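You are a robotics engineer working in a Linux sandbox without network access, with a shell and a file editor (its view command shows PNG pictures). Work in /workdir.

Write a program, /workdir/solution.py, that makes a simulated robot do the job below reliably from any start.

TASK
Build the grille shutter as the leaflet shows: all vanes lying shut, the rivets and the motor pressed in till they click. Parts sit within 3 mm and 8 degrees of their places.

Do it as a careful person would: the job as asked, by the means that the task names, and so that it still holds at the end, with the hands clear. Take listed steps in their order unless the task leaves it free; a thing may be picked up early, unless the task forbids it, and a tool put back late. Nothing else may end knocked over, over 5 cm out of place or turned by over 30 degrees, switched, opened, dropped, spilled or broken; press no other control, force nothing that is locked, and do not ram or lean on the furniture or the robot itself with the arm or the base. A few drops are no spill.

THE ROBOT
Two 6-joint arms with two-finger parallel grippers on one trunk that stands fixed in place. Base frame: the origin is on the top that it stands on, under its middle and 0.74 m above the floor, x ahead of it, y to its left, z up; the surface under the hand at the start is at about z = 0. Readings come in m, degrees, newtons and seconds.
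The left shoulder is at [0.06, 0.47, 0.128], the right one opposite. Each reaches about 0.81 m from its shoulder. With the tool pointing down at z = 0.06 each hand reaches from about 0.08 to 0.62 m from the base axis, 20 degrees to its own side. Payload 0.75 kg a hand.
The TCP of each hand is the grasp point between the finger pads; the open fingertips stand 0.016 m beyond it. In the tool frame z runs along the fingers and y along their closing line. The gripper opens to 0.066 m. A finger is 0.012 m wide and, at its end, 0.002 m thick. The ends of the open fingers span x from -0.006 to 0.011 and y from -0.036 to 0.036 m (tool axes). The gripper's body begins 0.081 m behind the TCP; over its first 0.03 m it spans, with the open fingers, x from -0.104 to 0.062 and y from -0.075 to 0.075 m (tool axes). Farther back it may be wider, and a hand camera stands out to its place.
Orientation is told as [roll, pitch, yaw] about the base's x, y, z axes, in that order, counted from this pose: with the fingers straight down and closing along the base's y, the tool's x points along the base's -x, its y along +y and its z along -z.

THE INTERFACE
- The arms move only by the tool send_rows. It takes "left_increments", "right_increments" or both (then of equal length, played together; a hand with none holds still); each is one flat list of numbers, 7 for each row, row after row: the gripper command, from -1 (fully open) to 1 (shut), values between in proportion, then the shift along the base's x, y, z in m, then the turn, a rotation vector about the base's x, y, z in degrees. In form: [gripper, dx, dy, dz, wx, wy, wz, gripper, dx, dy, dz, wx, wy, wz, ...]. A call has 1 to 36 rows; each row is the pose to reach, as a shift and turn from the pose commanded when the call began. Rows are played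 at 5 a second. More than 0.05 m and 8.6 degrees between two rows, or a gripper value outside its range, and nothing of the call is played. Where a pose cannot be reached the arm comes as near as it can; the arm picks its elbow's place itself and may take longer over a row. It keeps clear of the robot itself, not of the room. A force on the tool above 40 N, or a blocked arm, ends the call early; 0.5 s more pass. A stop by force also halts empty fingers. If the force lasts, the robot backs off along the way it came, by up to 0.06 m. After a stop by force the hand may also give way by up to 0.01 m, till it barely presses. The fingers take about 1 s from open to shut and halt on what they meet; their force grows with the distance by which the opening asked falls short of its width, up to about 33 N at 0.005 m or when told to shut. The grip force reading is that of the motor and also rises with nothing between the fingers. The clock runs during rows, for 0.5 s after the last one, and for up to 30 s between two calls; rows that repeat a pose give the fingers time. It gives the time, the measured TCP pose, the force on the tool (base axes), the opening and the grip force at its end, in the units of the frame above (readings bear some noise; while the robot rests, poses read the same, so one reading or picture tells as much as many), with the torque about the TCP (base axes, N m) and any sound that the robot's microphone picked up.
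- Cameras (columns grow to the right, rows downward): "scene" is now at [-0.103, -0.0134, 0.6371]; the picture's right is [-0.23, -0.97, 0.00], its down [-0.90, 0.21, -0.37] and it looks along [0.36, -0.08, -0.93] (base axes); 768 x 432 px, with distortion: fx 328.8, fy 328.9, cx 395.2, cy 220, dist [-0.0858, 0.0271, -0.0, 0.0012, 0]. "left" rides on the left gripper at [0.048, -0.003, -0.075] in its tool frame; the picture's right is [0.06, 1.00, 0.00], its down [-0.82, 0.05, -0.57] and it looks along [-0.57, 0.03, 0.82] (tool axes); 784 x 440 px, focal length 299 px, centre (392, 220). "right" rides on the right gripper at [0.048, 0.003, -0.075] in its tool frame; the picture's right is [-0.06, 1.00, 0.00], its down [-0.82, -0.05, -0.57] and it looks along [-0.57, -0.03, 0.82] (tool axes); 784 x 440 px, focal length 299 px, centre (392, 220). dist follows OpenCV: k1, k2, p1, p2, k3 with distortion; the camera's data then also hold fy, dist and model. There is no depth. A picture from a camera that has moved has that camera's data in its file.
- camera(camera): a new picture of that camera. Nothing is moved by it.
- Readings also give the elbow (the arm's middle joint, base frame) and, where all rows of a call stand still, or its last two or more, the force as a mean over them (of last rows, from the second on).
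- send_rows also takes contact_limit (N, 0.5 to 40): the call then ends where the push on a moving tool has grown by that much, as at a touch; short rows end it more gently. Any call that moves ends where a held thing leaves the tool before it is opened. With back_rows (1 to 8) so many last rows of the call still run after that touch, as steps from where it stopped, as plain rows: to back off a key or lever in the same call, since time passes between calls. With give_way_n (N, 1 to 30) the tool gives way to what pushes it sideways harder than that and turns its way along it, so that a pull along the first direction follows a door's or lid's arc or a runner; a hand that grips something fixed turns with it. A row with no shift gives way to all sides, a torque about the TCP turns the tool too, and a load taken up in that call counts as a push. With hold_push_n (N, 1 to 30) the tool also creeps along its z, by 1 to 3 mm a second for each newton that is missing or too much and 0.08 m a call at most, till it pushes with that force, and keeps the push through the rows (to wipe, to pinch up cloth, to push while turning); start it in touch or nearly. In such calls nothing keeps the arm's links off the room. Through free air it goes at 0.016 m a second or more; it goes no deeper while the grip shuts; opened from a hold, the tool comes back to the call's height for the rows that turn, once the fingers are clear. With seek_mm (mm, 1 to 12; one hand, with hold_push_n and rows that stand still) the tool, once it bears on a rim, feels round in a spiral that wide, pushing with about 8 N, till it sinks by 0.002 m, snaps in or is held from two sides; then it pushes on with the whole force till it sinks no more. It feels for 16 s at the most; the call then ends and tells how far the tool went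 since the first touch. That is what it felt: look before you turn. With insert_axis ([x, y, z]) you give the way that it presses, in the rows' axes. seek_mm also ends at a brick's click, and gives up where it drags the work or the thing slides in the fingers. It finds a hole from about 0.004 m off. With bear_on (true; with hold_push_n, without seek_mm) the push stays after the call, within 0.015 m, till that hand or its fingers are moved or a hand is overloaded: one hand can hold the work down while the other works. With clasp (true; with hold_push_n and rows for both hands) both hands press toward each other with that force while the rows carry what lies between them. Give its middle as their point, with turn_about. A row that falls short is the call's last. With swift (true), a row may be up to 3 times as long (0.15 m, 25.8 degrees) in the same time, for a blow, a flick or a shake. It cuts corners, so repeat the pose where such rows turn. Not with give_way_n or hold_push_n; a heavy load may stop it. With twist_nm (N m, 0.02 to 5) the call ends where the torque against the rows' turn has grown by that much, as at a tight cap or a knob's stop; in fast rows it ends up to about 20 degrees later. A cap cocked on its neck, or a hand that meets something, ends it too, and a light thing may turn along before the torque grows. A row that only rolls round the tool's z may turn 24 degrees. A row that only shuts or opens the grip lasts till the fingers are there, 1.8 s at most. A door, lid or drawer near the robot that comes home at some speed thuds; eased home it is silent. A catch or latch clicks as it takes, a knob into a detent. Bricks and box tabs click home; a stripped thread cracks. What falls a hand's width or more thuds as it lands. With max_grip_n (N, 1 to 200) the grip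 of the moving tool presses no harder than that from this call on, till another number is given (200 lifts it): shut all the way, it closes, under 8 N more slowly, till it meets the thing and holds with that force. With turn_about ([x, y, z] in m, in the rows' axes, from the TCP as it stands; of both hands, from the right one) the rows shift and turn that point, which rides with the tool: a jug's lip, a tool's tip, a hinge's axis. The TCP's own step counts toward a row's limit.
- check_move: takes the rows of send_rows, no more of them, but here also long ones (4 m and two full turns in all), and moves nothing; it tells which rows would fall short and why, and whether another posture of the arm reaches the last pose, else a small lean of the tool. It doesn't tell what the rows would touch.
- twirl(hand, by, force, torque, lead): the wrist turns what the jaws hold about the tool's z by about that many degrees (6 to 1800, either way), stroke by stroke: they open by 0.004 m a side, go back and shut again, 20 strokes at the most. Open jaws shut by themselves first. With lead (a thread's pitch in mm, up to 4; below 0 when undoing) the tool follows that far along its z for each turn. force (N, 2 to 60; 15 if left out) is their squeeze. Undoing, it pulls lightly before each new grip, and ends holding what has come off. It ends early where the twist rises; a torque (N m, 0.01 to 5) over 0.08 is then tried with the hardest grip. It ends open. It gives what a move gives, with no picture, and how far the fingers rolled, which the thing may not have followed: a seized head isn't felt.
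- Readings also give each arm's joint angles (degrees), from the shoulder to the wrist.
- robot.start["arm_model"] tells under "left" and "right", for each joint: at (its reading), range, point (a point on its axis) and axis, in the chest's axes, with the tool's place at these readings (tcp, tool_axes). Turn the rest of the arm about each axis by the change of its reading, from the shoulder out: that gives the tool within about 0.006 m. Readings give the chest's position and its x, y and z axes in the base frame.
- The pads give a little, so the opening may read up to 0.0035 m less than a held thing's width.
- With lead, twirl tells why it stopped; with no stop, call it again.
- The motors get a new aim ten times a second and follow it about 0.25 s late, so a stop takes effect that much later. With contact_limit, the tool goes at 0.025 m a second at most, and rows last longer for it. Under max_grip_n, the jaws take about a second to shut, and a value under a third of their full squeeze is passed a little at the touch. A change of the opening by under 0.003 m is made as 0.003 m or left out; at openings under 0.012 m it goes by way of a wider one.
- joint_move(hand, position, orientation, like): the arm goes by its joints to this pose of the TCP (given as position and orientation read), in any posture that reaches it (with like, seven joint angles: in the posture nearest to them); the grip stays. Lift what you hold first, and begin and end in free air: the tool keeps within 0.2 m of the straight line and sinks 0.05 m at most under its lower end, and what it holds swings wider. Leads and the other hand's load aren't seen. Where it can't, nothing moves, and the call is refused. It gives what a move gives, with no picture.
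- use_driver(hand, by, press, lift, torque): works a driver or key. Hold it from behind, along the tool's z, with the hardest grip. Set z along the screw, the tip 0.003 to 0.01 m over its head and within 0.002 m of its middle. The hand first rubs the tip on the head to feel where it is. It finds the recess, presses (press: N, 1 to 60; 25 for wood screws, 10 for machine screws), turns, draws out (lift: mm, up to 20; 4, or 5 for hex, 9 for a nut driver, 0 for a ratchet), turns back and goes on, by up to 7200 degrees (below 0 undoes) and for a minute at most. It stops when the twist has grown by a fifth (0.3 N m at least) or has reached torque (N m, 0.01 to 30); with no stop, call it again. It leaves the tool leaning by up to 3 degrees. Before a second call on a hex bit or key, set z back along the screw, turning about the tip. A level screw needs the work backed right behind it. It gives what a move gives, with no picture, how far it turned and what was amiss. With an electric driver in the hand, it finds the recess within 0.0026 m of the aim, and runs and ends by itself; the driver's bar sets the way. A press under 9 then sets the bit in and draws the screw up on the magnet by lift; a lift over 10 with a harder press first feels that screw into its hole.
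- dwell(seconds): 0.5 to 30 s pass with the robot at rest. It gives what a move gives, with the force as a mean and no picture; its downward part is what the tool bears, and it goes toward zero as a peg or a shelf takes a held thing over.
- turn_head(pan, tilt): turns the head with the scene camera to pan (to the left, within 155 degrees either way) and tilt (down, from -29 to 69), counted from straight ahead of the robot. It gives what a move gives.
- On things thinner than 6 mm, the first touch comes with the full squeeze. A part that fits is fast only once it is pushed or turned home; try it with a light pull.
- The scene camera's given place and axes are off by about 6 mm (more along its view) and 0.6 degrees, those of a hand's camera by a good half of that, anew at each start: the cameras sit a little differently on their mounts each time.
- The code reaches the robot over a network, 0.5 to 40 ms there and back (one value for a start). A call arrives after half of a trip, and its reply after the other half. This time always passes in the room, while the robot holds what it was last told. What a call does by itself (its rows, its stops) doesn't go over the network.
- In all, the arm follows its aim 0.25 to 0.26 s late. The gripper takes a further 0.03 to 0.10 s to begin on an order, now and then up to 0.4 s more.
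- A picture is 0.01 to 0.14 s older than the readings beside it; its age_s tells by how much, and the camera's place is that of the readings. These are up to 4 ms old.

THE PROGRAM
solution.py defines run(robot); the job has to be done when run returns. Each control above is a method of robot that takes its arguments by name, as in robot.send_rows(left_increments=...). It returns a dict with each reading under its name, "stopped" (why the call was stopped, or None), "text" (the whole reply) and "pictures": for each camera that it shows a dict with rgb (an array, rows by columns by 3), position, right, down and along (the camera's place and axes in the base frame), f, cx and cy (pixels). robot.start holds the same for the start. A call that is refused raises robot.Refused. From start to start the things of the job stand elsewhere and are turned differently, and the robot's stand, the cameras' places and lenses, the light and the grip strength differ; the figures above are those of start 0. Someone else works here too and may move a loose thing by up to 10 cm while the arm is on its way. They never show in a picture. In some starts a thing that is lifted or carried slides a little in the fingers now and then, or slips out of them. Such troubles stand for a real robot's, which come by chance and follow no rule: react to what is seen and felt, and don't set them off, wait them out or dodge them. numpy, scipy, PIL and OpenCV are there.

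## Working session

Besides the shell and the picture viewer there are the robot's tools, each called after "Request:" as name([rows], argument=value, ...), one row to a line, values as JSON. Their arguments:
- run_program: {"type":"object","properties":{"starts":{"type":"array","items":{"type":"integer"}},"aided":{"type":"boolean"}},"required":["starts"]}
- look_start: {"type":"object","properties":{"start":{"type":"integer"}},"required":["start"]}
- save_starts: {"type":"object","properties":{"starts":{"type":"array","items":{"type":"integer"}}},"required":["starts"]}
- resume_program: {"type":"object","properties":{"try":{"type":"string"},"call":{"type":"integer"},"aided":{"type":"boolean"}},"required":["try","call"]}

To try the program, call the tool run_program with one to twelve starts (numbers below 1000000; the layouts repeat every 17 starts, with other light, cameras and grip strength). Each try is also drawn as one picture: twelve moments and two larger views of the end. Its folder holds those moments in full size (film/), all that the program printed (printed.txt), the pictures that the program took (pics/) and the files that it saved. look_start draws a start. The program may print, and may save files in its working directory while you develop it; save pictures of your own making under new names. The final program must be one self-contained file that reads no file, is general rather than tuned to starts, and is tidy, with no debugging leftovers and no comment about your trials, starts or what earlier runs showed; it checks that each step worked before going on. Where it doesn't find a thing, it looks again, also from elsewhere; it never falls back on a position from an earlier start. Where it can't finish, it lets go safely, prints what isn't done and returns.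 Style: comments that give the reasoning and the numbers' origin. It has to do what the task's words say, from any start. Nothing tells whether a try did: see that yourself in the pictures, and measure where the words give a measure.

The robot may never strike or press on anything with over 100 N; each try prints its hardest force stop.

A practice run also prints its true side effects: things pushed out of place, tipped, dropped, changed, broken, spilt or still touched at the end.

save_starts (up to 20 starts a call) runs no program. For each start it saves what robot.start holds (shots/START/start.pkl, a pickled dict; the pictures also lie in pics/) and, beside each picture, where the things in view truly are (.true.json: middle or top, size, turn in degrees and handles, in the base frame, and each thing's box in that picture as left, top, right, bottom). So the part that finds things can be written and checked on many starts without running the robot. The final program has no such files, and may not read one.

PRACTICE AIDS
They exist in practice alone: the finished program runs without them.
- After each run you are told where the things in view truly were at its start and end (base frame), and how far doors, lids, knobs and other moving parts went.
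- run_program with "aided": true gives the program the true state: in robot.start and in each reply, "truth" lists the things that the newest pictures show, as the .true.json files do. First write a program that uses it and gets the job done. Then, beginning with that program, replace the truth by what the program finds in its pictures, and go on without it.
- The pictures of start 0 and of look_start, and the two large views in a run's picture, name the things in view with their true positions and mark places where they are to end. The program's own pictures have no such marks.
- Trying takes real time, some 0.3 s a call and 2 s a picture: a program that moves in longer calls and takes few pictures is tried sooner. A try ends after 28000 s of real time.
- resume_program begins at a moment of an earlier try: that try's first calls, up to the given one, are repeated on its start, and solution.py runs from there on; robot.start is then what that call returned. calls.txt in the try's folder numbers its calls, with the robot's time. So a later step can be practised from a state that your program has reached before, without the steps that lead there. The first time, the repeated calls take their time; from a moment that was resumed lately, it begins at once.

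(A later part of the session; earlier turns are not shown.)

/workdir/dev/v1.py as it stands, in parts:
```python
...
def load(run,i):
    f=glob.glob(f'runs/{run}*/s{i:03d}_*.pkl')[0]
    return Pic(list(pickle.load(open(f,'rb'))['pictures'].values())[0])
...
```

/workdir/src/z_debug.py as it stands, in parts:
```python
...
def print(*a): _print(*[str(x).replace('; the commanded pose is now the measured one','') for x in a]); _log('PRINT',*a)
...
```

View /workdir/runs/028_start10/film.png

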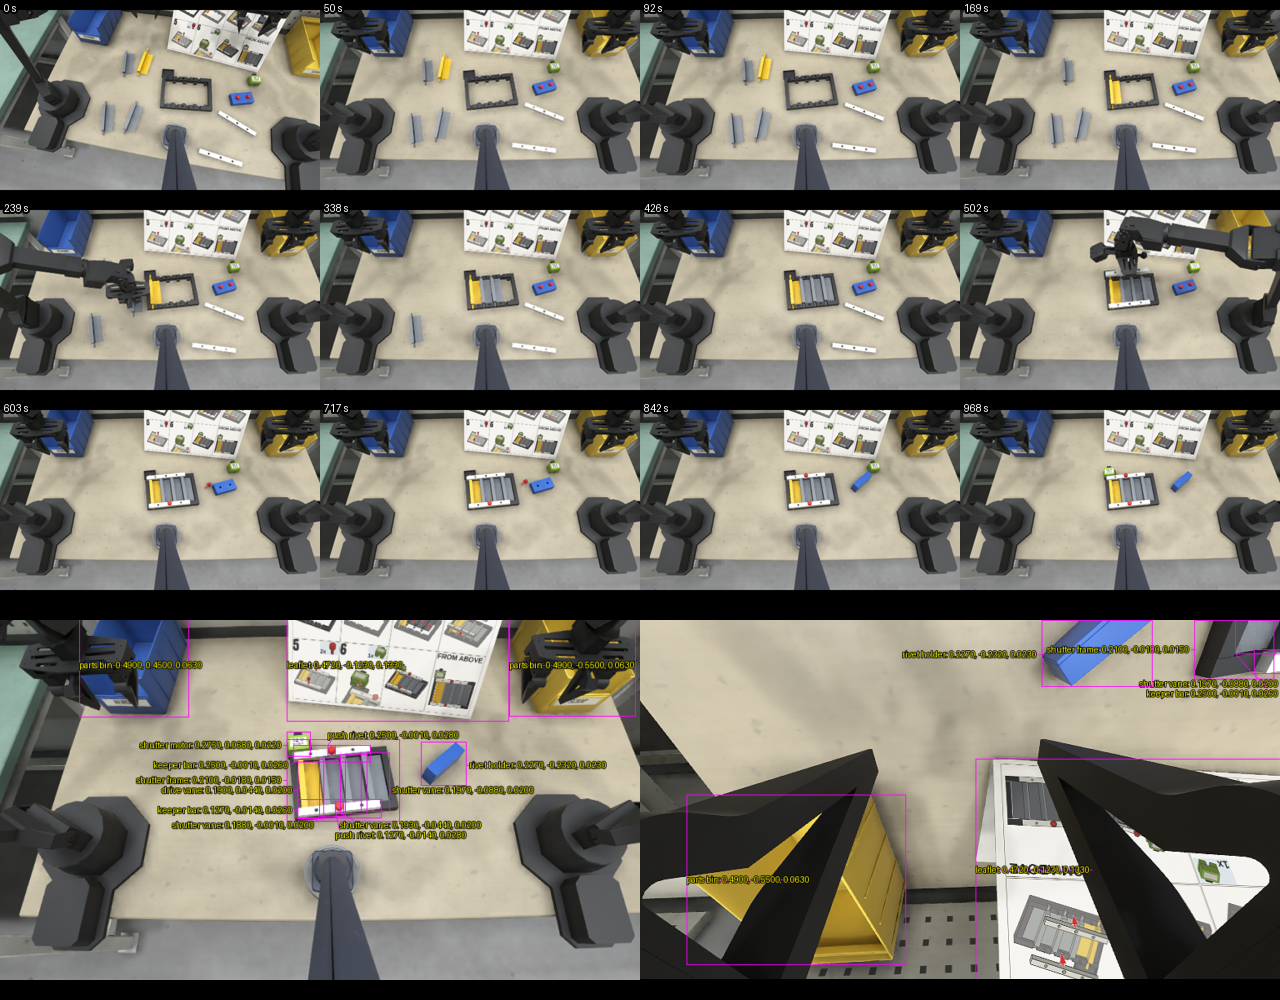

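```bash
cd /workdir; sed -n 552,672p runs/028_start10/log.txt | grep -v CHECK | cut -c1-220; cat dev/show.py | head -40
```

```text
ADVANCE 502 the far rivet
c504 t616 r follow<move<travel 20 [ 193.3 -111.7  113.6] [0.2 0.3 0. ] F [-1.0, -0.1, 2.0] w65.9 0.1 
c505 t617 r rest<travel<go 1 [ 193.3 -111.8  113.5] [0.2 0.3 0. ] F [-0.1, -0.3, 1.7] w65.9 0.3 
  REC F117 pic506 rivet 22 fits [ 214. -112.   15.] q0.82 like 0.96 [ 214.4 -177.4   19.6] 41 up [ 0.02  1.   -0.07]
  SEAT fetch<advance<build the far rivet False q0.82 [169.5 -54.2 -11.9  51.4  98.2  92.9]
  GRASP rivet right 11 [ 214. -177.   20.] 40 up [ 0.3  1.  -0.1] lean 17
c515 t632 r follow<move<travel 24 [ 209.7 -186.3   91.4] [-16.8  -3.8 131.3] F [0.1, 0.8, 2.5] w65.9 0.1 
c516 t632 r rest<travel<go 1 [ 210.  -186.6   90.9] [-16.8  -3.8 131.2] F [0.2, 1.4, 2.5] w65.9 0.0 
c517 t633 r follow<move<grasp 2 [ 209.7 -186.9   54.8] [-16.3  -3.6 131.4] F [0.5, 0.6, 2.3] w40.0 0.1 
c518 t634 r follow<settle<grasp 1 [ 209.4 -187.5   52.9] [-16.3  -3.6 131.4] F [0.7, 0.8, 2.6] w40.0 0.1 
   F118 pic519 grasp<fetch<advance rivet q0.98 d [ -3.28 -11.94   6.35  -2.4   -0.65   0.  ] at [ 218.21 -181.41    6.79] 39.7
PRINT Trying the far rivet again: the rivet is no longer where it lay
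c520 t636 r follow<move<lift 6 [ 210.4 -186.9   95.1] [-17.   -3.7 131.3] F [-0.5, 1.0, -3.6] w40.0 0.1 
c521 t641 r follow<move<travel 24 [ 260.4 -361.3  201. ] [ 0.4 -0.6  0.1] F [-3.6, -1.0, -3.5] w65.9 0.0 
c522 t642 r rest<travel<park 1 [ 260.5 -361.3  201.1] [ 0.5 -0.6  0.1] F [-3.4, -1.1, -3.0] w65.9 0.1 
  SURVEY 523 shutter [('0.74', 193.0, -27.0, -82)]
c525 t649 r follow<move<travel 20 [191.9 -95.8 183.3] [-0.3 -9.9 90. ] F [-1.8, -5.5, -2.2] w65.9 0.0 
c526 t650 r rest<travel<go 1 [191.9 -95.7 183.4] [ -0.3 -10.   90. ] F [-2.6, -4.8, -1.8] w65.9 0.0 
   F119 pic527 sight_frame<views_of_frame<review shutter q0.92 d [-2.34 -0.76 -0.04 -0.    0.02 -2.05] at [191.77 -24.32  -0.04] -84.5
ADVANCE 527 the far rivet
c529 t655 r follow<move<travel 20 [ 192.  -174.9  120.7] [ 0.6  0.3 -0. ] F [2.1, 5.3, 0.2] w65.9 0.0 
c530 t655 r rest<travel<go 1 [ 192.  -175.   120.7] [ 0.6  0.3 -0. ] F [1.7, 5.8, 0.4] w65.9 0.1 
  REC F120 pic531 rivet 16 fits [ 212. -174.   20.] q1.00 like 1.32 [ 218.1 -181.9    7.8] 40 up [0. 1. 0.]
  SEAT fetch<advance<build the far rivet False q1.00 [174.3 -50.8 -23.7  49.4  93.5  93.8]
  GRASP rivet right 11 [ 218. -182.    8.] 40 up [0. 1. 0.] lean 0
c552 t668 r follow<move<travel 24 [ 219.2 -181.6   78.3] [ -0.1   0.3 129.8] F [-0.1, 1.4, 2.4] w65.9 0.0 
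c553 t669 r rest<travel<go 1 [ 219.2 -181.7   77.8] [ -0.1   0.3 129.8] F [-0.1, 0.7, 2.2] w65.9 0.0 
c554 t670 r follow<move<grasp 2 [ 218.9 -183.1   44.2] [ -0.4   0.3 129.9] F [0.6, 0.6, 2.3] w40.0 0.0 
c555 t671 r follow<settle<grasp 1 [ 218.6 -183.6   42. ] [ -0.4   0.3 129.9] F [0.2, 1.4, 6.4] w40.2 0.2 
   F121 pic556 grasp<fetch<advance rivet q0.96 d [-0.08 -1.16 -0.14  0.32  0.67  0.  ] at [ 217.93 -181.82    6.67] 40.4
c557 t672 r follow<move<grasp 3 [ 220.  -180.2   42.4] [ -1.8  -0.4 130.2] F [-0.5, 0.4, 5.3] w30.4 0.6 {'stopped': 'stopped in row 3 (right hand): the force on the tool passed its limit at 47 N (the readings are from af
PRINT Trying the far rivet again: stopped in row 3 (right hand): the force on the tool passed its limit at 47 N (the readings are from after the stop); the commanded pose is now the measured one
c558 t674 r follow<move<lift 6 [ 222.  -177.2   87.9] [ -2.7  -0.6 130.1] F [0.2, 0.2, -3.4] w30.1 0.0 {'stops so far': '1, the hardest at 47 N'}
c559 t679 r follow<move<travel 25 [ 260.  -357.3  206.7] [-0.  -0.8  0.4] F [0.2, -0.9, -3.5] w65.9 0.0 {'stops so far': '1, the hardest at 47 N'}
c560 t680 r rest<travel<park 1 [ 260.  -357.3  206.8] [-0.  -0.9  0.4] F [0.7, 0.8, -2.7] w65.9 0.0 {'stops so far': '1, the hardest at 47 N'}
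  SURVEY 561 shutter [('0.73', 193.0, -27.0, -82)]
c563 t687 r follow<move<travel 20 [190.5 -95.7 187.8] [ -0.3 -10.2  89.7] F [-2.1, -5.5, -1.6] w65.9 0.1 {'stops so far': '1, the hardest at 47 N'}
c564 t688 r rest<travel<go 1 [190.6 -95.5 187.9] [ -0.4 -10.3  89.8] F [-1.3, -4.6, -1.4] w65.9 0.2 {'stops so far': '1, the hardest at 47 N'}
   F122 pic565 sight_frame<views_of_frame<review shutter q0.92 d [-2.43 -0.64 -0.12 -0.    0.02 -2.02] at [191.88 -24.21  -0.12] -84.5
ADVANCE 565 the far rivet
c567 t693 r follow<move<travel 20 [ 195.6 -176.3  110.9] [ 0.6  0.1 -0.1] F [1.6, 3.5, -0.3] w65.9 0.1 {'stops so far': '1, the hardest at 47 N'}
c568 t694 r rest<travel<go 1 [ 195.6 -176.3  110.9] [ 0.6  0.1 -0.1] F [2.4, 3.9, 0.3] w65.9 0.0 {'stops so far': '1, the hardest at 47 N'}
  REC F123 pic569 rivet 16 fits [ 216. -179.    8.] q0.94 like 1.27 [ 221.2 -178.7    7.8] 40 up [0. 1. 0.]
  SEAT fetch<advance<build the far rivet False q0.94 [171.6 -47.6 -23.6  49.2  93.8  94. ]
  GRASP rivet right 11 [ 221. -179.    8.] 40 up [0.3 1.  0. ] lean 15
c578 t705 r follow<move<travel 24 [ 215.  -185.5   79.4] [-15.5   0.2 130.1] F [-0.2, 1.5, 1.9] w65.9 0.1 {'stops so far': '1, the hardest at 47 N'}
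c579 t706 r rest<travel<go 1 [ 215.1 -185.6   78.9] [-15.5   0.2 130.1] F [0.1, 1.3, 2.6] w65.9 0.1 {'stops so far': '1, the hardest at 47 N'}
c580 t707 r follow<move<grasp 2 [ 217.2 -182.7   47.4] [-16.1  -0.2 130. ] F [-2.0, -2.3, 14.9] w39.8 0.1 {'stops so far': '1, the hardest at 47 N'}
c581 t708 r follow<settle<grasp 1 [ 217.3 -182.5   47.3] [-16.2  -0.2 130. ] F [-4.3, -4.6, 23.2] w39.8 0.0 {'stops so far': '1, the hardest at 47 N'}
c582 t709 r settle<grasp<fetch 2 [ 217.4 -182.3   47.3] [-16.2  -0.2 130. ] F [-2.8, -4.5, 23.6] w39.7 0.0 {'stops so far': '1, the hardest at 47 N'}
PRINT Trying the far rivet again: the right hand does not get to its place
c583 t710 r follow<move<lift 6 [ 219.6 -181.2   89.9] [-17.   -0.4 129.9] F [-0.5, -0.3, -4.2] w40.0 0.1 {'stops so far': '1, the hardest at 47 N'}
c584 t716 r follow<move<travel 25 [ 260.1 -360.1  201.9] [ 0.2 -0.7  0.4] F [-0.3, -0.4, -3.0] w65.9 0.1 {'stops so far': '1, the hardest at 47 N'}
c585 t717 r rest<travel<park 1 [ 260.2 -360.1  202.1] [ 0.2 -0.7  0.4] F [-0.2, 1.1, -3.2] w65.9 0.2 {'stops so far': '1, the hardest at 47 N'}
  SURVEY 586 shutter [('0.73', 193.0, -27.0, -82)]
c588 t724 r follow<move<travel 20 [191.2 -95.6 184.3] [ -0.3 -10.   90.1] F [-1.9, -5.3, -2.2] w65.9 0.1 {'stops so far': '1, the hardest at 47 N'}
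c589 t725 r rest<travel<go 1 [191.2 -95.5 184.2] [ -0.3 -10.   90.1] F [-1.9, -4.8, -1.8] w65.9 0.0 {'stops so far': '1, the hardest at 47 N'}
   F124 pic590 sight_frame<views_of_frame<review shutter q0.93 d [-2.2  -0.75 -0.13  0.    0.01 -2.03] at [191.79 -24.46  -0.13] -84.5
ADVANCE 590 the far rivet
c592 t730 r follow<move<travel 20 [ 198.4 -174.6  108.3] [ 0.5  0.1 -0.1] F [1.4, 4.1, 0.5] w65.9 0.0 {'stops so far': '1, the hardest at 47 N'}
c593 t730 r rest<travel<go 1 [ 198.4 -174.7  108.3] [ 0.5  0.1 -0.1] F [2.6, 3.6, 0.8] w65.9 0.1 {'stops so far': '1, the hardest at 47 N'}
  REC F125 pic594 rivet 16 fits [ 219. -176.    8.] q0.97 like 1.16 [ 233.6 -168.1    7.8] 41 up [0.   1.   0.01]
  SEAT fetch<advance<build the far rivet False q0.97 [162.  -34.1 -23.6  48.3  94.4  94.9]
  GRASP rivet right 11 [ 234. -168.    8.] 41 up [0. 1. 0.] lean 0
c615 t743 r follow<move<travel 24 [ 234.6 -170.6   78.4] [ -0.4   0.6 131.1] F [0.3, 2.0, 2.4] w65.9 0.1 {'stops so far': '1, the hardest at 47 N'}
c616 t744 r rest<travel<go 1 [ 234.5 -170.7   77.5] [ -0.4   0.6 131.1] F [-0.8, 2.0, 2.6] w65.9 0.0 {'stops so far': '1, the hardest at 47 N'}
c617 t744 r rest<travel<go 1 [ 234.4 -170.8   77.4] [ -0.4   0.6 131.1] F [-0.8, 0.2, 2.3] w65.9 0.1 {'stops so far': '1, the hardest at 47 N'}
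c618 t745 r follow<move<grasp 2 [ 236.1 -170.7   42.4] [ -0.4   0.5 131.3] F [0.1, 0.1, 2.6] w40.0 0.1 {'stops so far': '1, the hardest at 47 N'}
c619 t746 r follow<settle<grasp 1 [ 236.1 -170.7   42.3] [ -0.4   0.5 131.3] F [-0.1, -1.6, 3.8] w40.0 0.1 {'stops so far': '1, the hardest at 47 N'}
c620 t747 r follow<settle<grasp 1 [ 235.  -170.7   42.1] [ -0.2   0.1 131.3] F [-1.3, -3.1, 4.4] w39.8 0.0 {'stops so far': '1, the hardest at 47 N'}
   F126 pic621 grasp<fetch<advance rivet q0.99 d [-0.13 -1.06 -0.17  0.33 -0.09  0.  ] at [ 233.4  -168.06    6.78] 41.2
c622 t748 r follow<move<grasp 3 [ 237.4 -170.4   21.1] [ -0.5   0.3 131.3] F [1.1, 1.6, 2.0] w29.8 0.0 {'stops so far': '1, the hardest at 47 N'}
c623 t749 r follow<settle<grasp 1 [ 235.6 -169.6   20.3] [ -0.3  -0.2 131. ] F [1.1, 1.5, 2.2] w29.8 0.0 {'stops so far': '1, the hardest at 47 N'}
c624 t750 r follow<settle<grasp 1 [ 234.5 -168.3   21.7] [  0.3  -0.1 131.1] F [0.1, -2.0, 0.3] w29.8 0.1 {'stops so far': '1, the hardest at 47 N'}
c625 t750 r follow<settle<grasp 1 [ 234.4 -167.6   21.6] [  0.1  -0.3 131.1] F [-0.4, -0.5, 0.6] w29.8 0.0 {'stops so far': '1, the hardest at 47 N'}
c626 t751 r follow<settle<grasp 1 [ 234.7 -168.3   21.7] [  0.2  -0.1 131.2] F [-0.3, -2.2, -1.1] w29.8 0.1 {'stops so far': '1, the hardest at 47 N'}
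c627 t753 r fingers<grasp<fetch 3 [ 234.8 -169.3   21.6] [  0.4   0.1 131.3] F [-2.1, -1.3, 1.3] w14.6 25.5 {'stops so far': '1, the hardest at 47 N'}
c628 t755 r follow<move<lift 8 [ 236.  -169.4   78.3] [  0.1   0.3 131.2] F [-0.1, -0.9, -4.7] w14.6 25.9 {'stops so far': '1, the hardest at 47 N'}
  LAY [  60. -240.    8.] -85 up [0. 1. 0.]
c629 t760 r follow<move<travel 24 [  58.7 -239.7   78.7] [0.9 0.2 5.9] F [0.9, 3.1, 1.3] w14.6 25.6 {'stops so far': '1, the hardest at 47 N'}
c630 t761 r rest<travel<go 1 [  58.7 -239.8   78.6] [0.9 0.2 5.9] F [0.9, 2.4, 0.5] w14.6 26.1 {'stops so far': '1, the hardest at 47 N'}
exec(open('/workdir/dev/lib.py').read())
# show.py run k,k,k [mode: full|mid|zoom] [refit]
mode=sys.argv[3] if len(sys.argv)>3 else 'full'; ims=[]
for rn,ks in zip(sys.argv[1].split(';'),sys.argv[2].split(';')):
  r=Run(rn)
  for k in eval(ks+','):
    v,S,g,sp,o=r.args(k); T=r.F[k]['pose']
    if 'refit' in sys.argv: f=fit(v,S,g,sp,o); T=f.pose; print(k,'%.2f'%f.quality,offset(g,T))
    z,bx={'full':(1,None),'mid':(2,(242,0,542,220)),'zoom':(4,(332,90,452,220))}[mode]
    im=draw(v,[] if 'raw' in sys.argv else [(S,T)],z,bx,o).copy(); cv2.putText(im,str(k),(5,im.shape[0]-8),0,.7,(0,0,255),2); ims.append(im)
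sheet(ims,min(len(ims),{'full':2,'mid':3,'zoom':4}[mode]))
```

```bash
cd /workdir; cp -r src dev/src_v5; python - <<'E'
import json,glob
for s in (0,3,10):
    for f in glob.glob(f'shots/{s}/pics/*scene*.true.json')[:1]:
        d=json.load(open(f))
        for t in (d if isinstance(d,list) else d.get('things',d)):
            if 'holder' in str(t) or 'leaflet' in str(t) or 'bin' in str(t): print(s,str(t)[:260])
E
cat dev/lib.py; cat dev/q9.py; cat dev/q10.py; cat dev/ed.py
```

```text
0 {'name': 'leaflet', 'centre': [0.472, 0.051, 0.133], 'size': [0.42, 0.193, 0.265], 'yaw': -93.0, 'tilt': 0, 'foot_top_z': [0.0, 0.265], 'box': [180, -14, 411, 156]}
0 {'name': 'rivet holder', 'centre': [0.219, -0.306, 0.013], 'size': [0.09, 0.045, 0.026], 'yaw': -112.0, 'tilt': 0, 'foot_top_z': [0.0, 0.026], 'box': [472, 152, 518, 181]}
0 {'name': 'parts bin', 'centre': [0.49, 0.45, 0.063], 'size': [0.15, 0.235, 0.125], 'yaw': -93.0, 'tilt': 0, 'foot_top_z': [0.0, 0.125], 'handles': [[0.375, 0.456, 0.065]], 'box': [70, 55, 190, 182]}
3 {'name': 'leaflet', 'centre': [0.47, -0.078, 0.133], 'size': [0.42, 0.193, 0.265], 'yaw': -93.0, 'tilt': 0, 'foot_top_z': [0.0, 0.265], 'box': [207, -14, 423, 157]}
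3 {'name': 'rivet holder', 'centre': [0.213, -0.298, 0.013], 'size': [0.09, 0.045, 0.026], 'yaw': -74.0, 'tilt': 0, 'foot_top_z': [0.0, 0.026], 'box': [433, 134, 479, 175]}
3 {'name': 'parts bin', 'centre': [0.49, 0.45, 0.063], 'size': [0.15, 0.235, 0.125], 'yaw': -93.0, 'tilt': 0, 'foot_top_z': [0.0, 0.125], 'handles': [[0.375, 0.456, 0.065]], 'box': [37, 80, 147, 216]}
10 {'name': 'leaflet', 'centre': [0.472, -0.123, 0.133], 'size': [0.42, 0.193, 0.265], 'yaw': -97.0, 'tilt': 0, 'foot_top_z': [0.0, 0.265], 'box': [401, -16, 707, 152]}
10 {'name': 'rivet holder', 'centre': [0.205, -0.244, 0.013], 'size': [0.09, 0.045, 0.026], 'yaw': -74.0, 'tilt': 0, 'foot_top_z': [0.0, 0.026], 'box': [548, 196, 611, 231]}
10 {'name': 'parts bin', 'centre': [0.49, 0.45, 0.063], 'size': [0.15, 0.235, 0.125], 'yaw': -93.0, 'tilt': 0, 'foot_top_z': [0.0, 0.125], 'handles': [[0.376, 0.456, 0.065]], 'box': [159, -15, 294, 89]}
10 {'name': 'parts bin', 'centre': [0.49, -0.55, 0.063], 'size': [0.15, 0.235, 0.125], 'yaw': -87.0, 'tilt': 0, 'foot_top_z': [0.0, 0.125], 'handles': [[0.376, -0.556, 0.065]], 'box': [681, 14, 799, 165]}
import glob,pickle,json,sys,time
for _f in sorted(glob.glob('/workdir/src/[a-y]_*.py')): exec(compile(open(_f).read(),_f,'exec'))
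np.set_printoptions(suppress=True,linewidth=200,precision=2)
NAME={'shutter frame':(FRAME,(2,-19.7,0)),'drive vane':(DRIVE,(-15,-7,0)),'shutter vane':(VANE,(-15,0,0)),'keeper bar':(BAR,(0,0,0)),'push rivet':(RIVET,(0,0,26)),'shutter motor':(MOTOR,(0,-5,0))}
def tpose(t): return pose((*t['centre'][:2],0))@turn(z=t['yaw'])@shift(*NAME[t['name']][1])
def truth(i): return [(NAME[t['name']][0],tpose(t)) for t in json.load(open(f'/workdir/shots/{i}/pics/000_scene.true.json'))['things'] if t['name'] in NAME]
def draw(v,items,z=2,box=None,others=()):
    im=cv2.resize((255*(v.image[...,::-1].clip(0,255)/255.)**.7).astype(np.uint8),None,fx=z,fy=z,interpolation=cv2.INTER_CUBIC)
    if 'hand' in sys.argv:
        for P in v.hand.pieces: cv2.polylines(im,[cv2.convexHull(((v.project(apply(inverse(v.camera)@v.tool,P))+.5)*z).astype(np.int32))],True,(255,255,0),1)
    for k,(S,T) in enumerate(items):
        o=Outline(v,S,T,list(others)+items[:k]+items[k+1:])
        if not len(o.pixels): continue
        f,w=o.search(2)
        for u,ok,c in zip(o.pixels,(abs(f)<1.3)&(w>.15),o.contrasting): cv2.circle(im,tuple(np.rint(((u+.5)*z-.5)*8).astype(int)),8,(0,200,0) if ok else (0,0,255) if c else (255,0,255),-1,cv2.LINE_AA,3)
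    if box: im=im[box[1]*z:box[3]*z,box[0]*z:box[2]*z]
    return im
def sheet(ims,n=2,f='/workdir/dev/a.png'):
    ims=list(ims)
    while len(ims)%n: ims.append(ims[0]*0)
    cv2.imwrite(f,np.vstack([np.hstack(ims[i:i+n]) for i in range(0,len(ims),n)]))
class _S(dict):
    def __missing__(s,k): return shutter(*[PARTS[i] for i in k])
SOL=_S({s.name:s for s in list(globals().values()) if isinstance(s,Solid)})
class Run:
    def __init__(s,name):
        s.d=glob.glob(f'/workdir/runs/{name}')[0]; s.F,s.P=pickle.load(open(s.d+'/fits.pkl','rb'))[:2]
        ns=sorted({f['n'] for f in s.F}); fs=sorted([f for f in glob.glob(s.d+'/pics/*.png') if 'scene' not in f and '/000_' not in f],key=lambda f:int(f.split('/')[-1].split('_')[0]))
        x=pickle.load(open(s.d+'/fits.pkl','rb'))
        if len(x)>2: ns=x[2]
        s.file=dict(zip(ns,fs))
    def view(s,k):
        f=s.F[k]; p=dict(rgb=cv2.imread(s.file[f['n']])[...,::-1],f=298.8,cx=392,cy=220)
        return View(p,f['joints'],f['tool'],inverse(f['tool'])@f['camera'],f['opening'],f['hue'])
    def args(s,k): f=s.F[k]; return s.view(k),SOL[f['solid']],f['guess'],f['spread'],[(SOL[n],T) for n,T in f['others']]

KIND={k.solid.name:k for k in (DRIVES,VANES,BARS,RIVETS,MOTORS)}
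def fakejob(others):
    j=Job.__new__(Job); j.assembly=lambda without=None:[o for o in others if o[0] is not SOCKET]; return j

def loadjob(run,n=None):
    ST=pickle.load(open(f'/workdir/runs/{run}/fits.pkl','rb'))[3]; n=n or max(ST); st=pickle.loads(ST[n])
    j=Job.__new__(Job); j.arms={}; j.load=None
    for k,d in st['arms'].items():
        a=j.arms[k]=Arm.__new__(Arm); a.__dict__.update(d); a.reaches=a.bends_to
    j.frame=st['frame']; j.fitted=[PARTS[i] for i in st['fitted']]; j.clicked=[PARTS[i] for i in st['clicked']]; j.strays={PARTS[i]:v for i,v in st['strays'].items()}; j.blocked=st['blocked']
    f=max((f for f in glob.glob(f'/workdir/runs/{run}/pics/*_scene.png') if int(f.split('/')[-1].split('_')[0])<=n),key=lambda f:int(f.split('/')[-1].split('_')[0]))
    p=json.load(open(f[:-3]+'json')); p['rgb']=np.ascontiguousarray(cv2.imread(f)[...,::-1]); j.bench=Bench(p); j.picture=p
    return j
exec(open('/workdir/dev/lib.py').read())
# chains of moves for fallen parts, offline
rng=np.random.default_rng(1)
for run in sys.argv[1].split(','):
  ST=pickle.load(open(f'/workdir/runs/{run}/fits.pkl','rb'))[3]
  for pi in eval(sys.argv[2]):
    n=min([n for n in ST if len(pickle.loads(ST[n])['fitted'])==pi] or [max(ST)]); j=loadjob(run,n); j.fitted=PARTS[:pi]; part=PARTS[pi]; kind=part.kind
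    print(run,part.name)
    for ri,rest in enumerate(kind.rests[1:]):
        sp=j.spots(part,[rest]); out=[]
        for T in [spun(kind.solid,sp[k],rng.uniform(-11,11)) for k in rng.integers(len(sp),size=3)]:
            s=''; t=time.time()
            for it in range(6):
                plan=None
                for m,goals in enumerate(j.stations(part,T)):
                    for arm in sorted(j.arms.values(),key=lambda a:a.side!=part.side):
                        picks=[(g,tw) for g in kind.grips for tw in j.holds(kind,arm,g,T)]; picks.sort(key=lambda p:round((p[1]@p[0].tool)[2,2],1))
                        plan=j.plan(kind,arm,picks,goals)
                        if plan: break
                    if plan: break
                if not plan: s+='X'; break
                s+='%d%s[%d](%d,%d)'%(m,arm.side[0],len(goals),*[np.arccos(-(X@plan[0].tool)[2,2].clip(-1,1))/DEG for X in plan[1:]]); T=plan[2]
                if m<2: break
                if abs(T[2,2]+.616)<.02: T=lying(kind.solid,pose(T[:3,3])@pose(rotation=(pose(rotation=T[:3,:3])@(np.eye(4) if kind is not RIVETS else turn(z=-np.degrees(np.arctan2(T[2,0],T[2,1]))))@turn(x=-38))[:3,:3]))[0]
            out.append(s+' %.0fs'%(time.time()-t))
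        print('   rest',ri+1,' | '.join(out))
exec(open('/workdir/dev/lib.py').read())
# re-run recognise on all logged REC views and compare
for name in sys.argv[1:]:
  for d in sorted(glob.glob(f'/workdir/runs/{name}*')):
    r=Run(d.split('/')[-1]); n=0
    for k,f in enumerate(r.F):
        if f['spread'] is None:
            v,S,g,sp,o=r.args(k); j=fakejob(o); kind=KIND[S.name]; b=j.recognise(v,kind,g[:3,3]); n+=1
            P0=f['pose']; same=(b is None and not f['q']) or (b is not None and f['q'] and norm(apply(b.pose,S.middle)-apply(P0,S.middle))<.003 and b.pose[:3,2]@P0[:3,2]>.99)
            if not same: print(d[14:],k,S.name,'was q%.2f'%f['q'],(P0[:3,3]*1e3).round(),P0[2,:3].round(1),'now',b and ('q%.2f'%b.quality,(b.pose[:3,3]*1e3).round(),b.pose[2,:3].round(1)),flush=True)
    print(d[14:],n,'views')
def sub(f,a,b,n=1):
    f='/workdir/src/'+f; s=open(f).read(); assert s.count(a)>=1,(f,a); open(f,'w').write(s.replace(a,b,n))
def cut(f,a,b,new):
    f='/workdir/src/'+f; s=open(f).read(); i=s.index(a); j=s.index(b,i) if b else len(s); open(f,'w').write(s[:i]+new+s[j:])
A,B,C,P,D='a_geo.py','b_vision.py','c_arm.py','d_parts.py','e_job.py'
```

```bash
cd /workdir; python dev/show.py 028_start10 117,120,123,125 full
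```

```text
(no output)
```

View /workdir/dev/a.png

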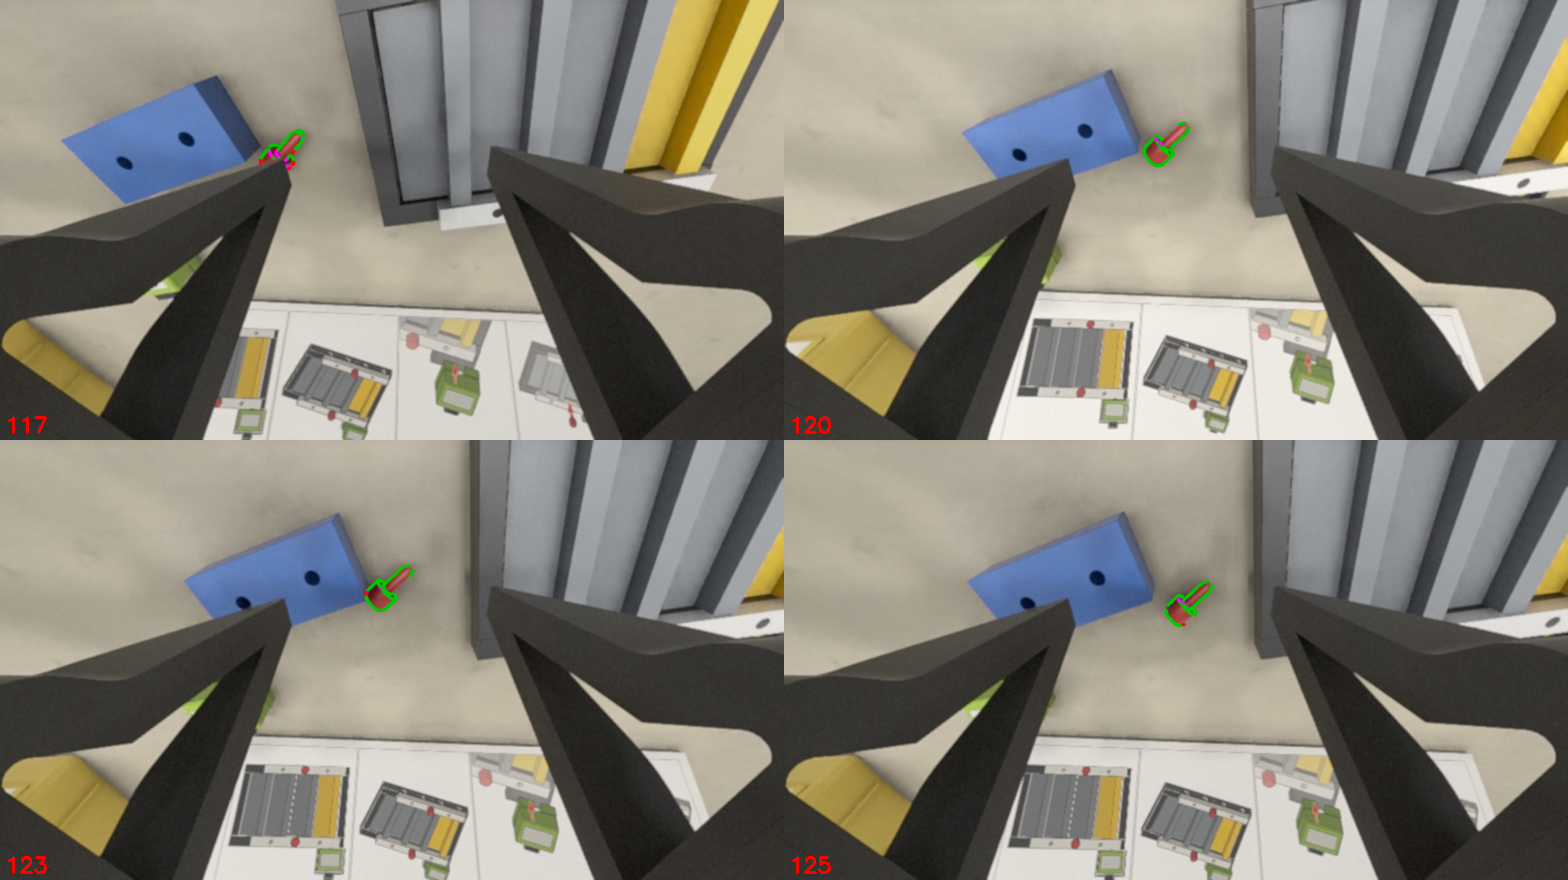

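```bash
cd /workdir; sed -n 670,712p runs/028_start10/log.txt | grep -v CHECK | cut -c1-140;  python dev/show.py 028_start10 127,128,129,130 full raw
```

```text
  LAY [  60. -240.    8.] -85 up [0. 1. 0.]
c629 t760 r follow<move<travel 24 [  58.7 -239.7   78.7] [0.9 0.2 5.9] F [0.9, 3.1, 1.3] w14.6 25.6 {'stops so far': '1, the hardest at 47 N
c630 t761 r rest<travel<go 1 [  58.7 -239.8   78.6] [0.9 0.2 5.9] F [0.9, 2.4, 0.5] w14.6 26.1 {'stops so far': '1, the hardest at 47 N'}
   F127 pic631 measure_load<lay_down<fetch rivet q1.00 d [-0.03 -0.21  0.19  0.53  0.61 -0.  ] at [  60.26 -239.46   63.53] -83.7
c632 t762 r follow<move<lay_down 1 [  58.9 -240.3   67.9] [0.1 0.8 4.9] F [-0.8, 0.7, 2.1] w14.6 25.7 {'stops so far': '1, the hardest at 47
c633 t763 r follow<lower<lay_down 4 [  56.7 -240.7   55.1] [0.3 0.7 5.2] F [1.6, 0.4, 2.1] w14.6 26.1 {'stops so far': '1, the hardest at 47
c634 t764 r follow<lower<lay_down 3 [  59.4 -239.2   43.9] [0.6 0.6 4.8] F [-1.3, 1.3, 2.3] w14.6 26.6 {'stops so far': '1, the hardest at 4
c635 t766 r follow<lower<lay_down 4 [  58.9 -240.7   29.9] [0.4 0.6 5.2] F [0.6, 0.4, 2.6] w14.6 25.9 {'stops so far': '1, the hardest at 47
c636 t766 r follow<lower<lay_down 2 [  58.1 -239.4   24. ] [0.3 0.6 5.3] F [0.7, 0.7, 2.9] w14.6 25.9 {'stops so far': '1, the hardest at 47
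c637 t768 r fingers<release<lay_down 3 [  58.2 -239.4   23.2] [0.6 0.6 4.8] F [1.2, 0.6, 2.5] w24.6 0.1 {'stops so far': '1, the hardest at 
c638 t769 r follow<move<release 4 [  56.6 -237.4   48.2] [0.8 1.  4.8] F [-2.0, 0.4, -3.6] w24.6 0.0 {'stops so far': '1, the hardest at 47 
c639 t770 r follow<move<lift 3 [  56.1 -236.1   68.7] [1.3 1.  4.8] F [1.0, 0.1, -3.4] w65.9 0.0 {'stops so far': '1, the hardest at 47 N'}
ADVANCE 639 the far rivet
c641 t772 r follow<move<travel 4 [  42.9 -239.6  108.9] [0.7 0.1 0.3] F [1.1, 0.3, -2.9] w65.9 0.0 {'stops so far': '1, the hardest at 47 N'
c642 t772 r rest<travel<go 1 [  42.9 -239.5  109.1] [0.7 0.1 0.3] F [1.6, 0.3, -3.9] w65.9 0.0 {'stops so far': '1, the hardest at 47 N'}
  REC F128 pic643 rivet 16 fits [  64. -240.    8.] q1.00 like 1.34 [  58.7 -239.9    7.7] -84 up [-0.  1. -0.]
  SEAT fetch<advance<build the far rivet False q1.00 [ 216.7 -215.   -23.7   90.1    0.5    0.5]
  GRASP rivet right 7 [  59. -240.    8.] -84 up [-0.  1. -0.] lean 45
c646 t777 r follow<move<travel 12 [  30.4 -245.9   66.1] [ -0.8 -45.    6.2] F [-0.6, 1.5, 1.1] w65.9 0.1 {'stops so far': '1, the hardest a
c647 t778 r rest<travel<go 1 [  30.5 -246.    65.3] [ -0.8 -45.    6.3] F [0.2, 0.2, 3.0] w65.9 0.1 {'stops so far': '1, the hardest at 47 N
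c648 t778 r rest<travel<go 1 [  30.5 -246.1   65.2] [ -0.9 -45.    6.3] F [0.1, 0.6, 2.4] w65.9 0.1 {'stops so far': '1, the hardest at 47 N
c649 t780 r follow<move<grasp 1 [  29.8 -244.2   32.6] [ -0.5 -44.9   6.2] F [-0.9, 0.8, 1.8] w40.0 0.0 {'stops so far': '1, the hardest at 
c650 t780 r follow<settle<grasp 1 [  31.1 -244.    32.9] [ -0.5 -45.4   6.6] F [-0.8, 1.5, 1.1] w40.0 0.0 {'stops so far': '1, the hardest a
   F129 pic651 grasp<set_in<fetch rivet q1.00 d [-0.19 -0.73 -1.55  0.2  -0.65  0.  ] at [  60.27 -239.5     7.02] -84.5
c652 t782 r follow<move<grasp 3 [  45.  -242.7   18.2] [ -0.7 -45.2   5.6] F [-4.4, -0.3, 7.6] w29.6 0.0 {'stops so far': '1, the hardest at
c653 t782 r follow<settle<grasp 1 [  48.7 -241.4   18.7] [ -0.6 -45.6   5.7] F [-1.7, 0.5, 1.4] w30.1 0.0 {'stops so far': '1, the hardest a
c654 t783 r follow<settle<grasp 1 [  46.1 -239.7   19. ] [  0.  -45.5   5.2] F [1.9, -3.1, 1.5] w30.1 0.0 {'stops so far': '1, the hardest a
c655 t784 r follow<settle<grasp 1 [  45.3 -240.    19.5] [  0.  -45.5   5.4] F [1.8, -1.8, -0.2] w30.1 0.1 {'stops so far': '1, the hardest 
c656 t785 r follow<settle<grasp 1 [  46.5 -241.3   19.2] [ -0.4 -45.8   5.8] F [-0.8, 0.4, 1.8] w30.1 0.0 {'stops so far': '1, the hardest a
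c657 t786 r fingers<grasp<set_in 3 [  47.7 -241.6   18.9] [ -0.1 -46.1   5.5] F [0.5, 1.1, 2.0] w14.6 26.6 {'stops so far': '1, the hardest 
c658 t788 r follow<move<lift 8 [  45.4 -240.    76.4] [  0.3 -45.5   5.2] F [0.6, 0.4, -4.5] w14.6 25.9 {'stops so far': '1, the hardest at 
c659 t795 r follow<move<travel 33 [214.9  -3.5 104.2] [ -1.   44.1 169.6] F [0.2, 0.9, 2.8] w14.6 25.9 {'stops so far': '1, the hardest at 4
c660 t796 r rest<travel<go 1 [214.6  -3.7 103.7] [ -1.   44.1 169.7] F [-0.7, 0.9, 2.3] w14.6 26.1 {'stops so far': '1, the hardest at 47 N'
   F130 pic661 measure_load<measure<insert rivet q0.79 d [ 0.08  0.37 -0.09 -0.57 -0.01 -0.  ] at [226.06  -5.42  90.99] 80.3
   F131 pic661 measure_load<measure<insert rivet q0.79 d [ 0.08  0.34 -0.07 -0.85 -0.01 -0.  ] at [226.1   -5.42  91.  ] 80.3
   F132 pic661 measure_load<measure<insert rivet q0.76 d [ 0.08  0.35 -0.   -0.87 -0.02 -0.  ] at [226.08  -5.42  91.07] 80.3
   F133 pic661 measure_load<measure<insert rivet q0.76 d [ 0.08  0.34 -0.04 -0.86 -0.03 -0.  ] at [226.09  -5.42  91.04] 80.3
   F134 pic661 track_frame<insert<set_in shutter q0.83 d [ 0.3  -0.07  0.18  0.1  -0.1  -0.14] at [191.76 -24.76   0.05] -84.7
c662 t798 r follow<move<insert 4 [240.9  -1.4  75.3] [ -0.7  43.1 170. ] F [-1.1, 0.8, 2.1] w14.6 26.1 {'stops so far': '1, the hardest at 4
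c663 t799 r follow<settle<insert 1 [240.8  -2.6  71.9] [ -0.6  43.2 170.1] F [-0.2, 0.7, 2.2] w14.6 25.7 {'stops so far': '1, the hardest at
   F135 pic664 measure_load<measure<insert rivet q0.78 d [ 0.01  0.04 -0.1   0.26 -0.06  0.  ] at [252.07  -4.28  58.89] 80.4
   F136 pic664 measure_load<measure<insert rivet q0.79 d [ 0.01  0.06 -0.13  0.42 -0.04  0.  ] at [252.06  -4.28  58.86] 80.4
   F137 pic664 measure_load<measure<insert rivet q0.79 d [ 0.01  0.05 -0.16  0.42 -0.03  0.  ] at [252.06  -4.28  58.83] 80.4
```

View /workdir/dev/a.png

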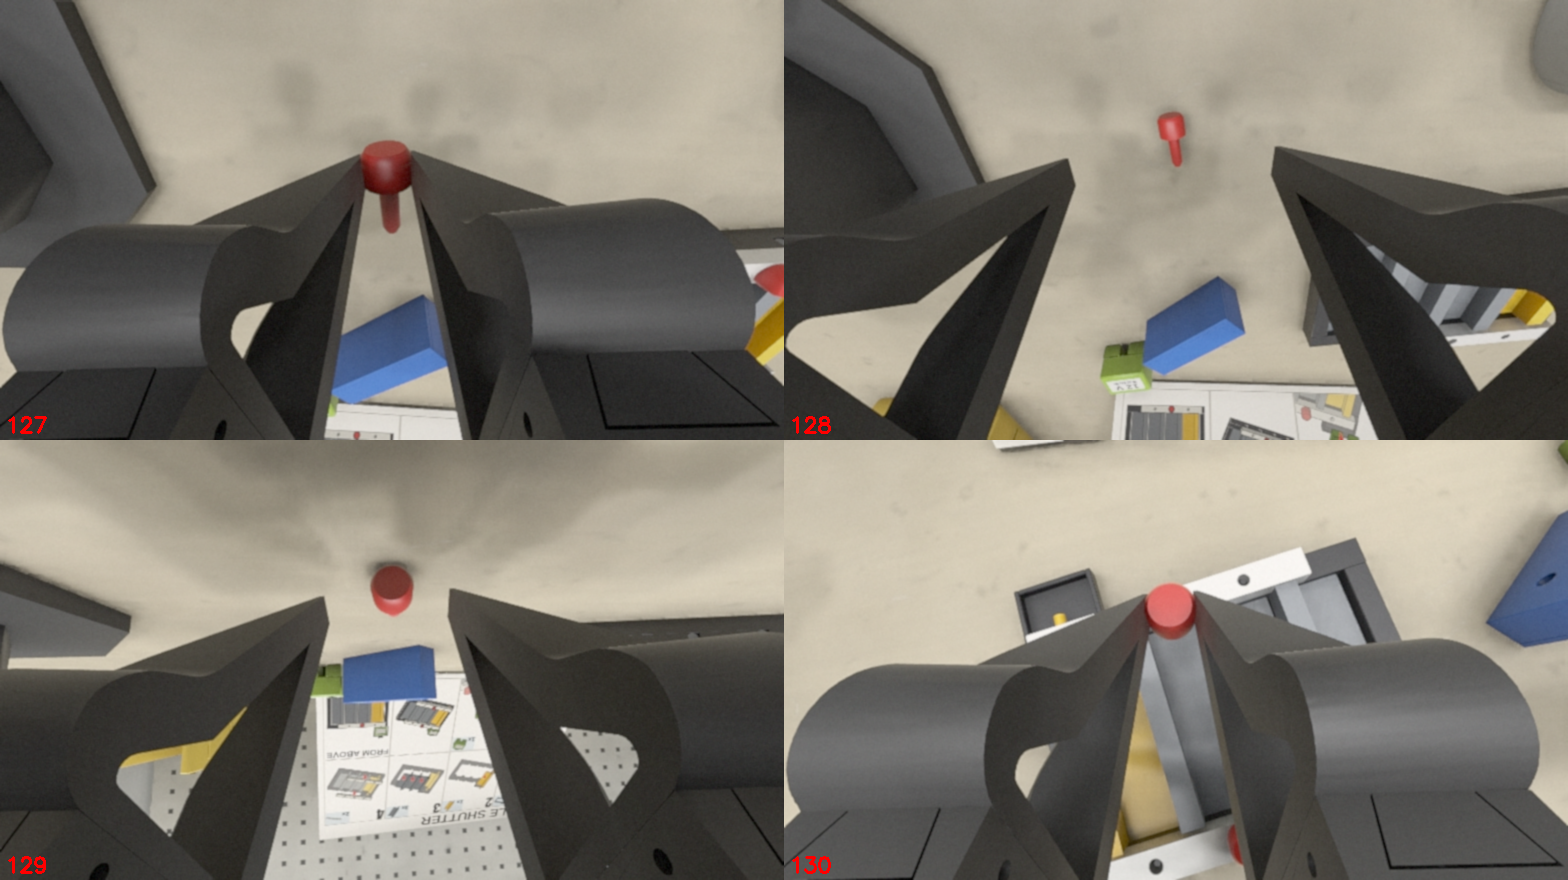

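```bash
cd /workdir; python dev/show.py 028_start10 121,124,125,126 full raw; grep -n "^62[0-9]\|^61[5-9]" runs/028_start10/calls.txt | cut -c1-400 | head -20
```

```text
615:615 742.8 s send_rows
616:616 743.5 s send_rows
617:617 744.2 s send_rows
618:618 745.2 s send_rows
619:619 745.9 s send_rows
620:620 746.6 s send_rows
621:621 746.7 s camera
622:622 747.9 s send_rows
623:623 748.6 s send_rows
624:624 749.6 s send_rows
625:625 750.3 s send_rows
626:626 751.1 s send_rows
627:627 752.6 s send_rows
628:628 754.8 s send_rows
629:629 760.1 s send_rows
```

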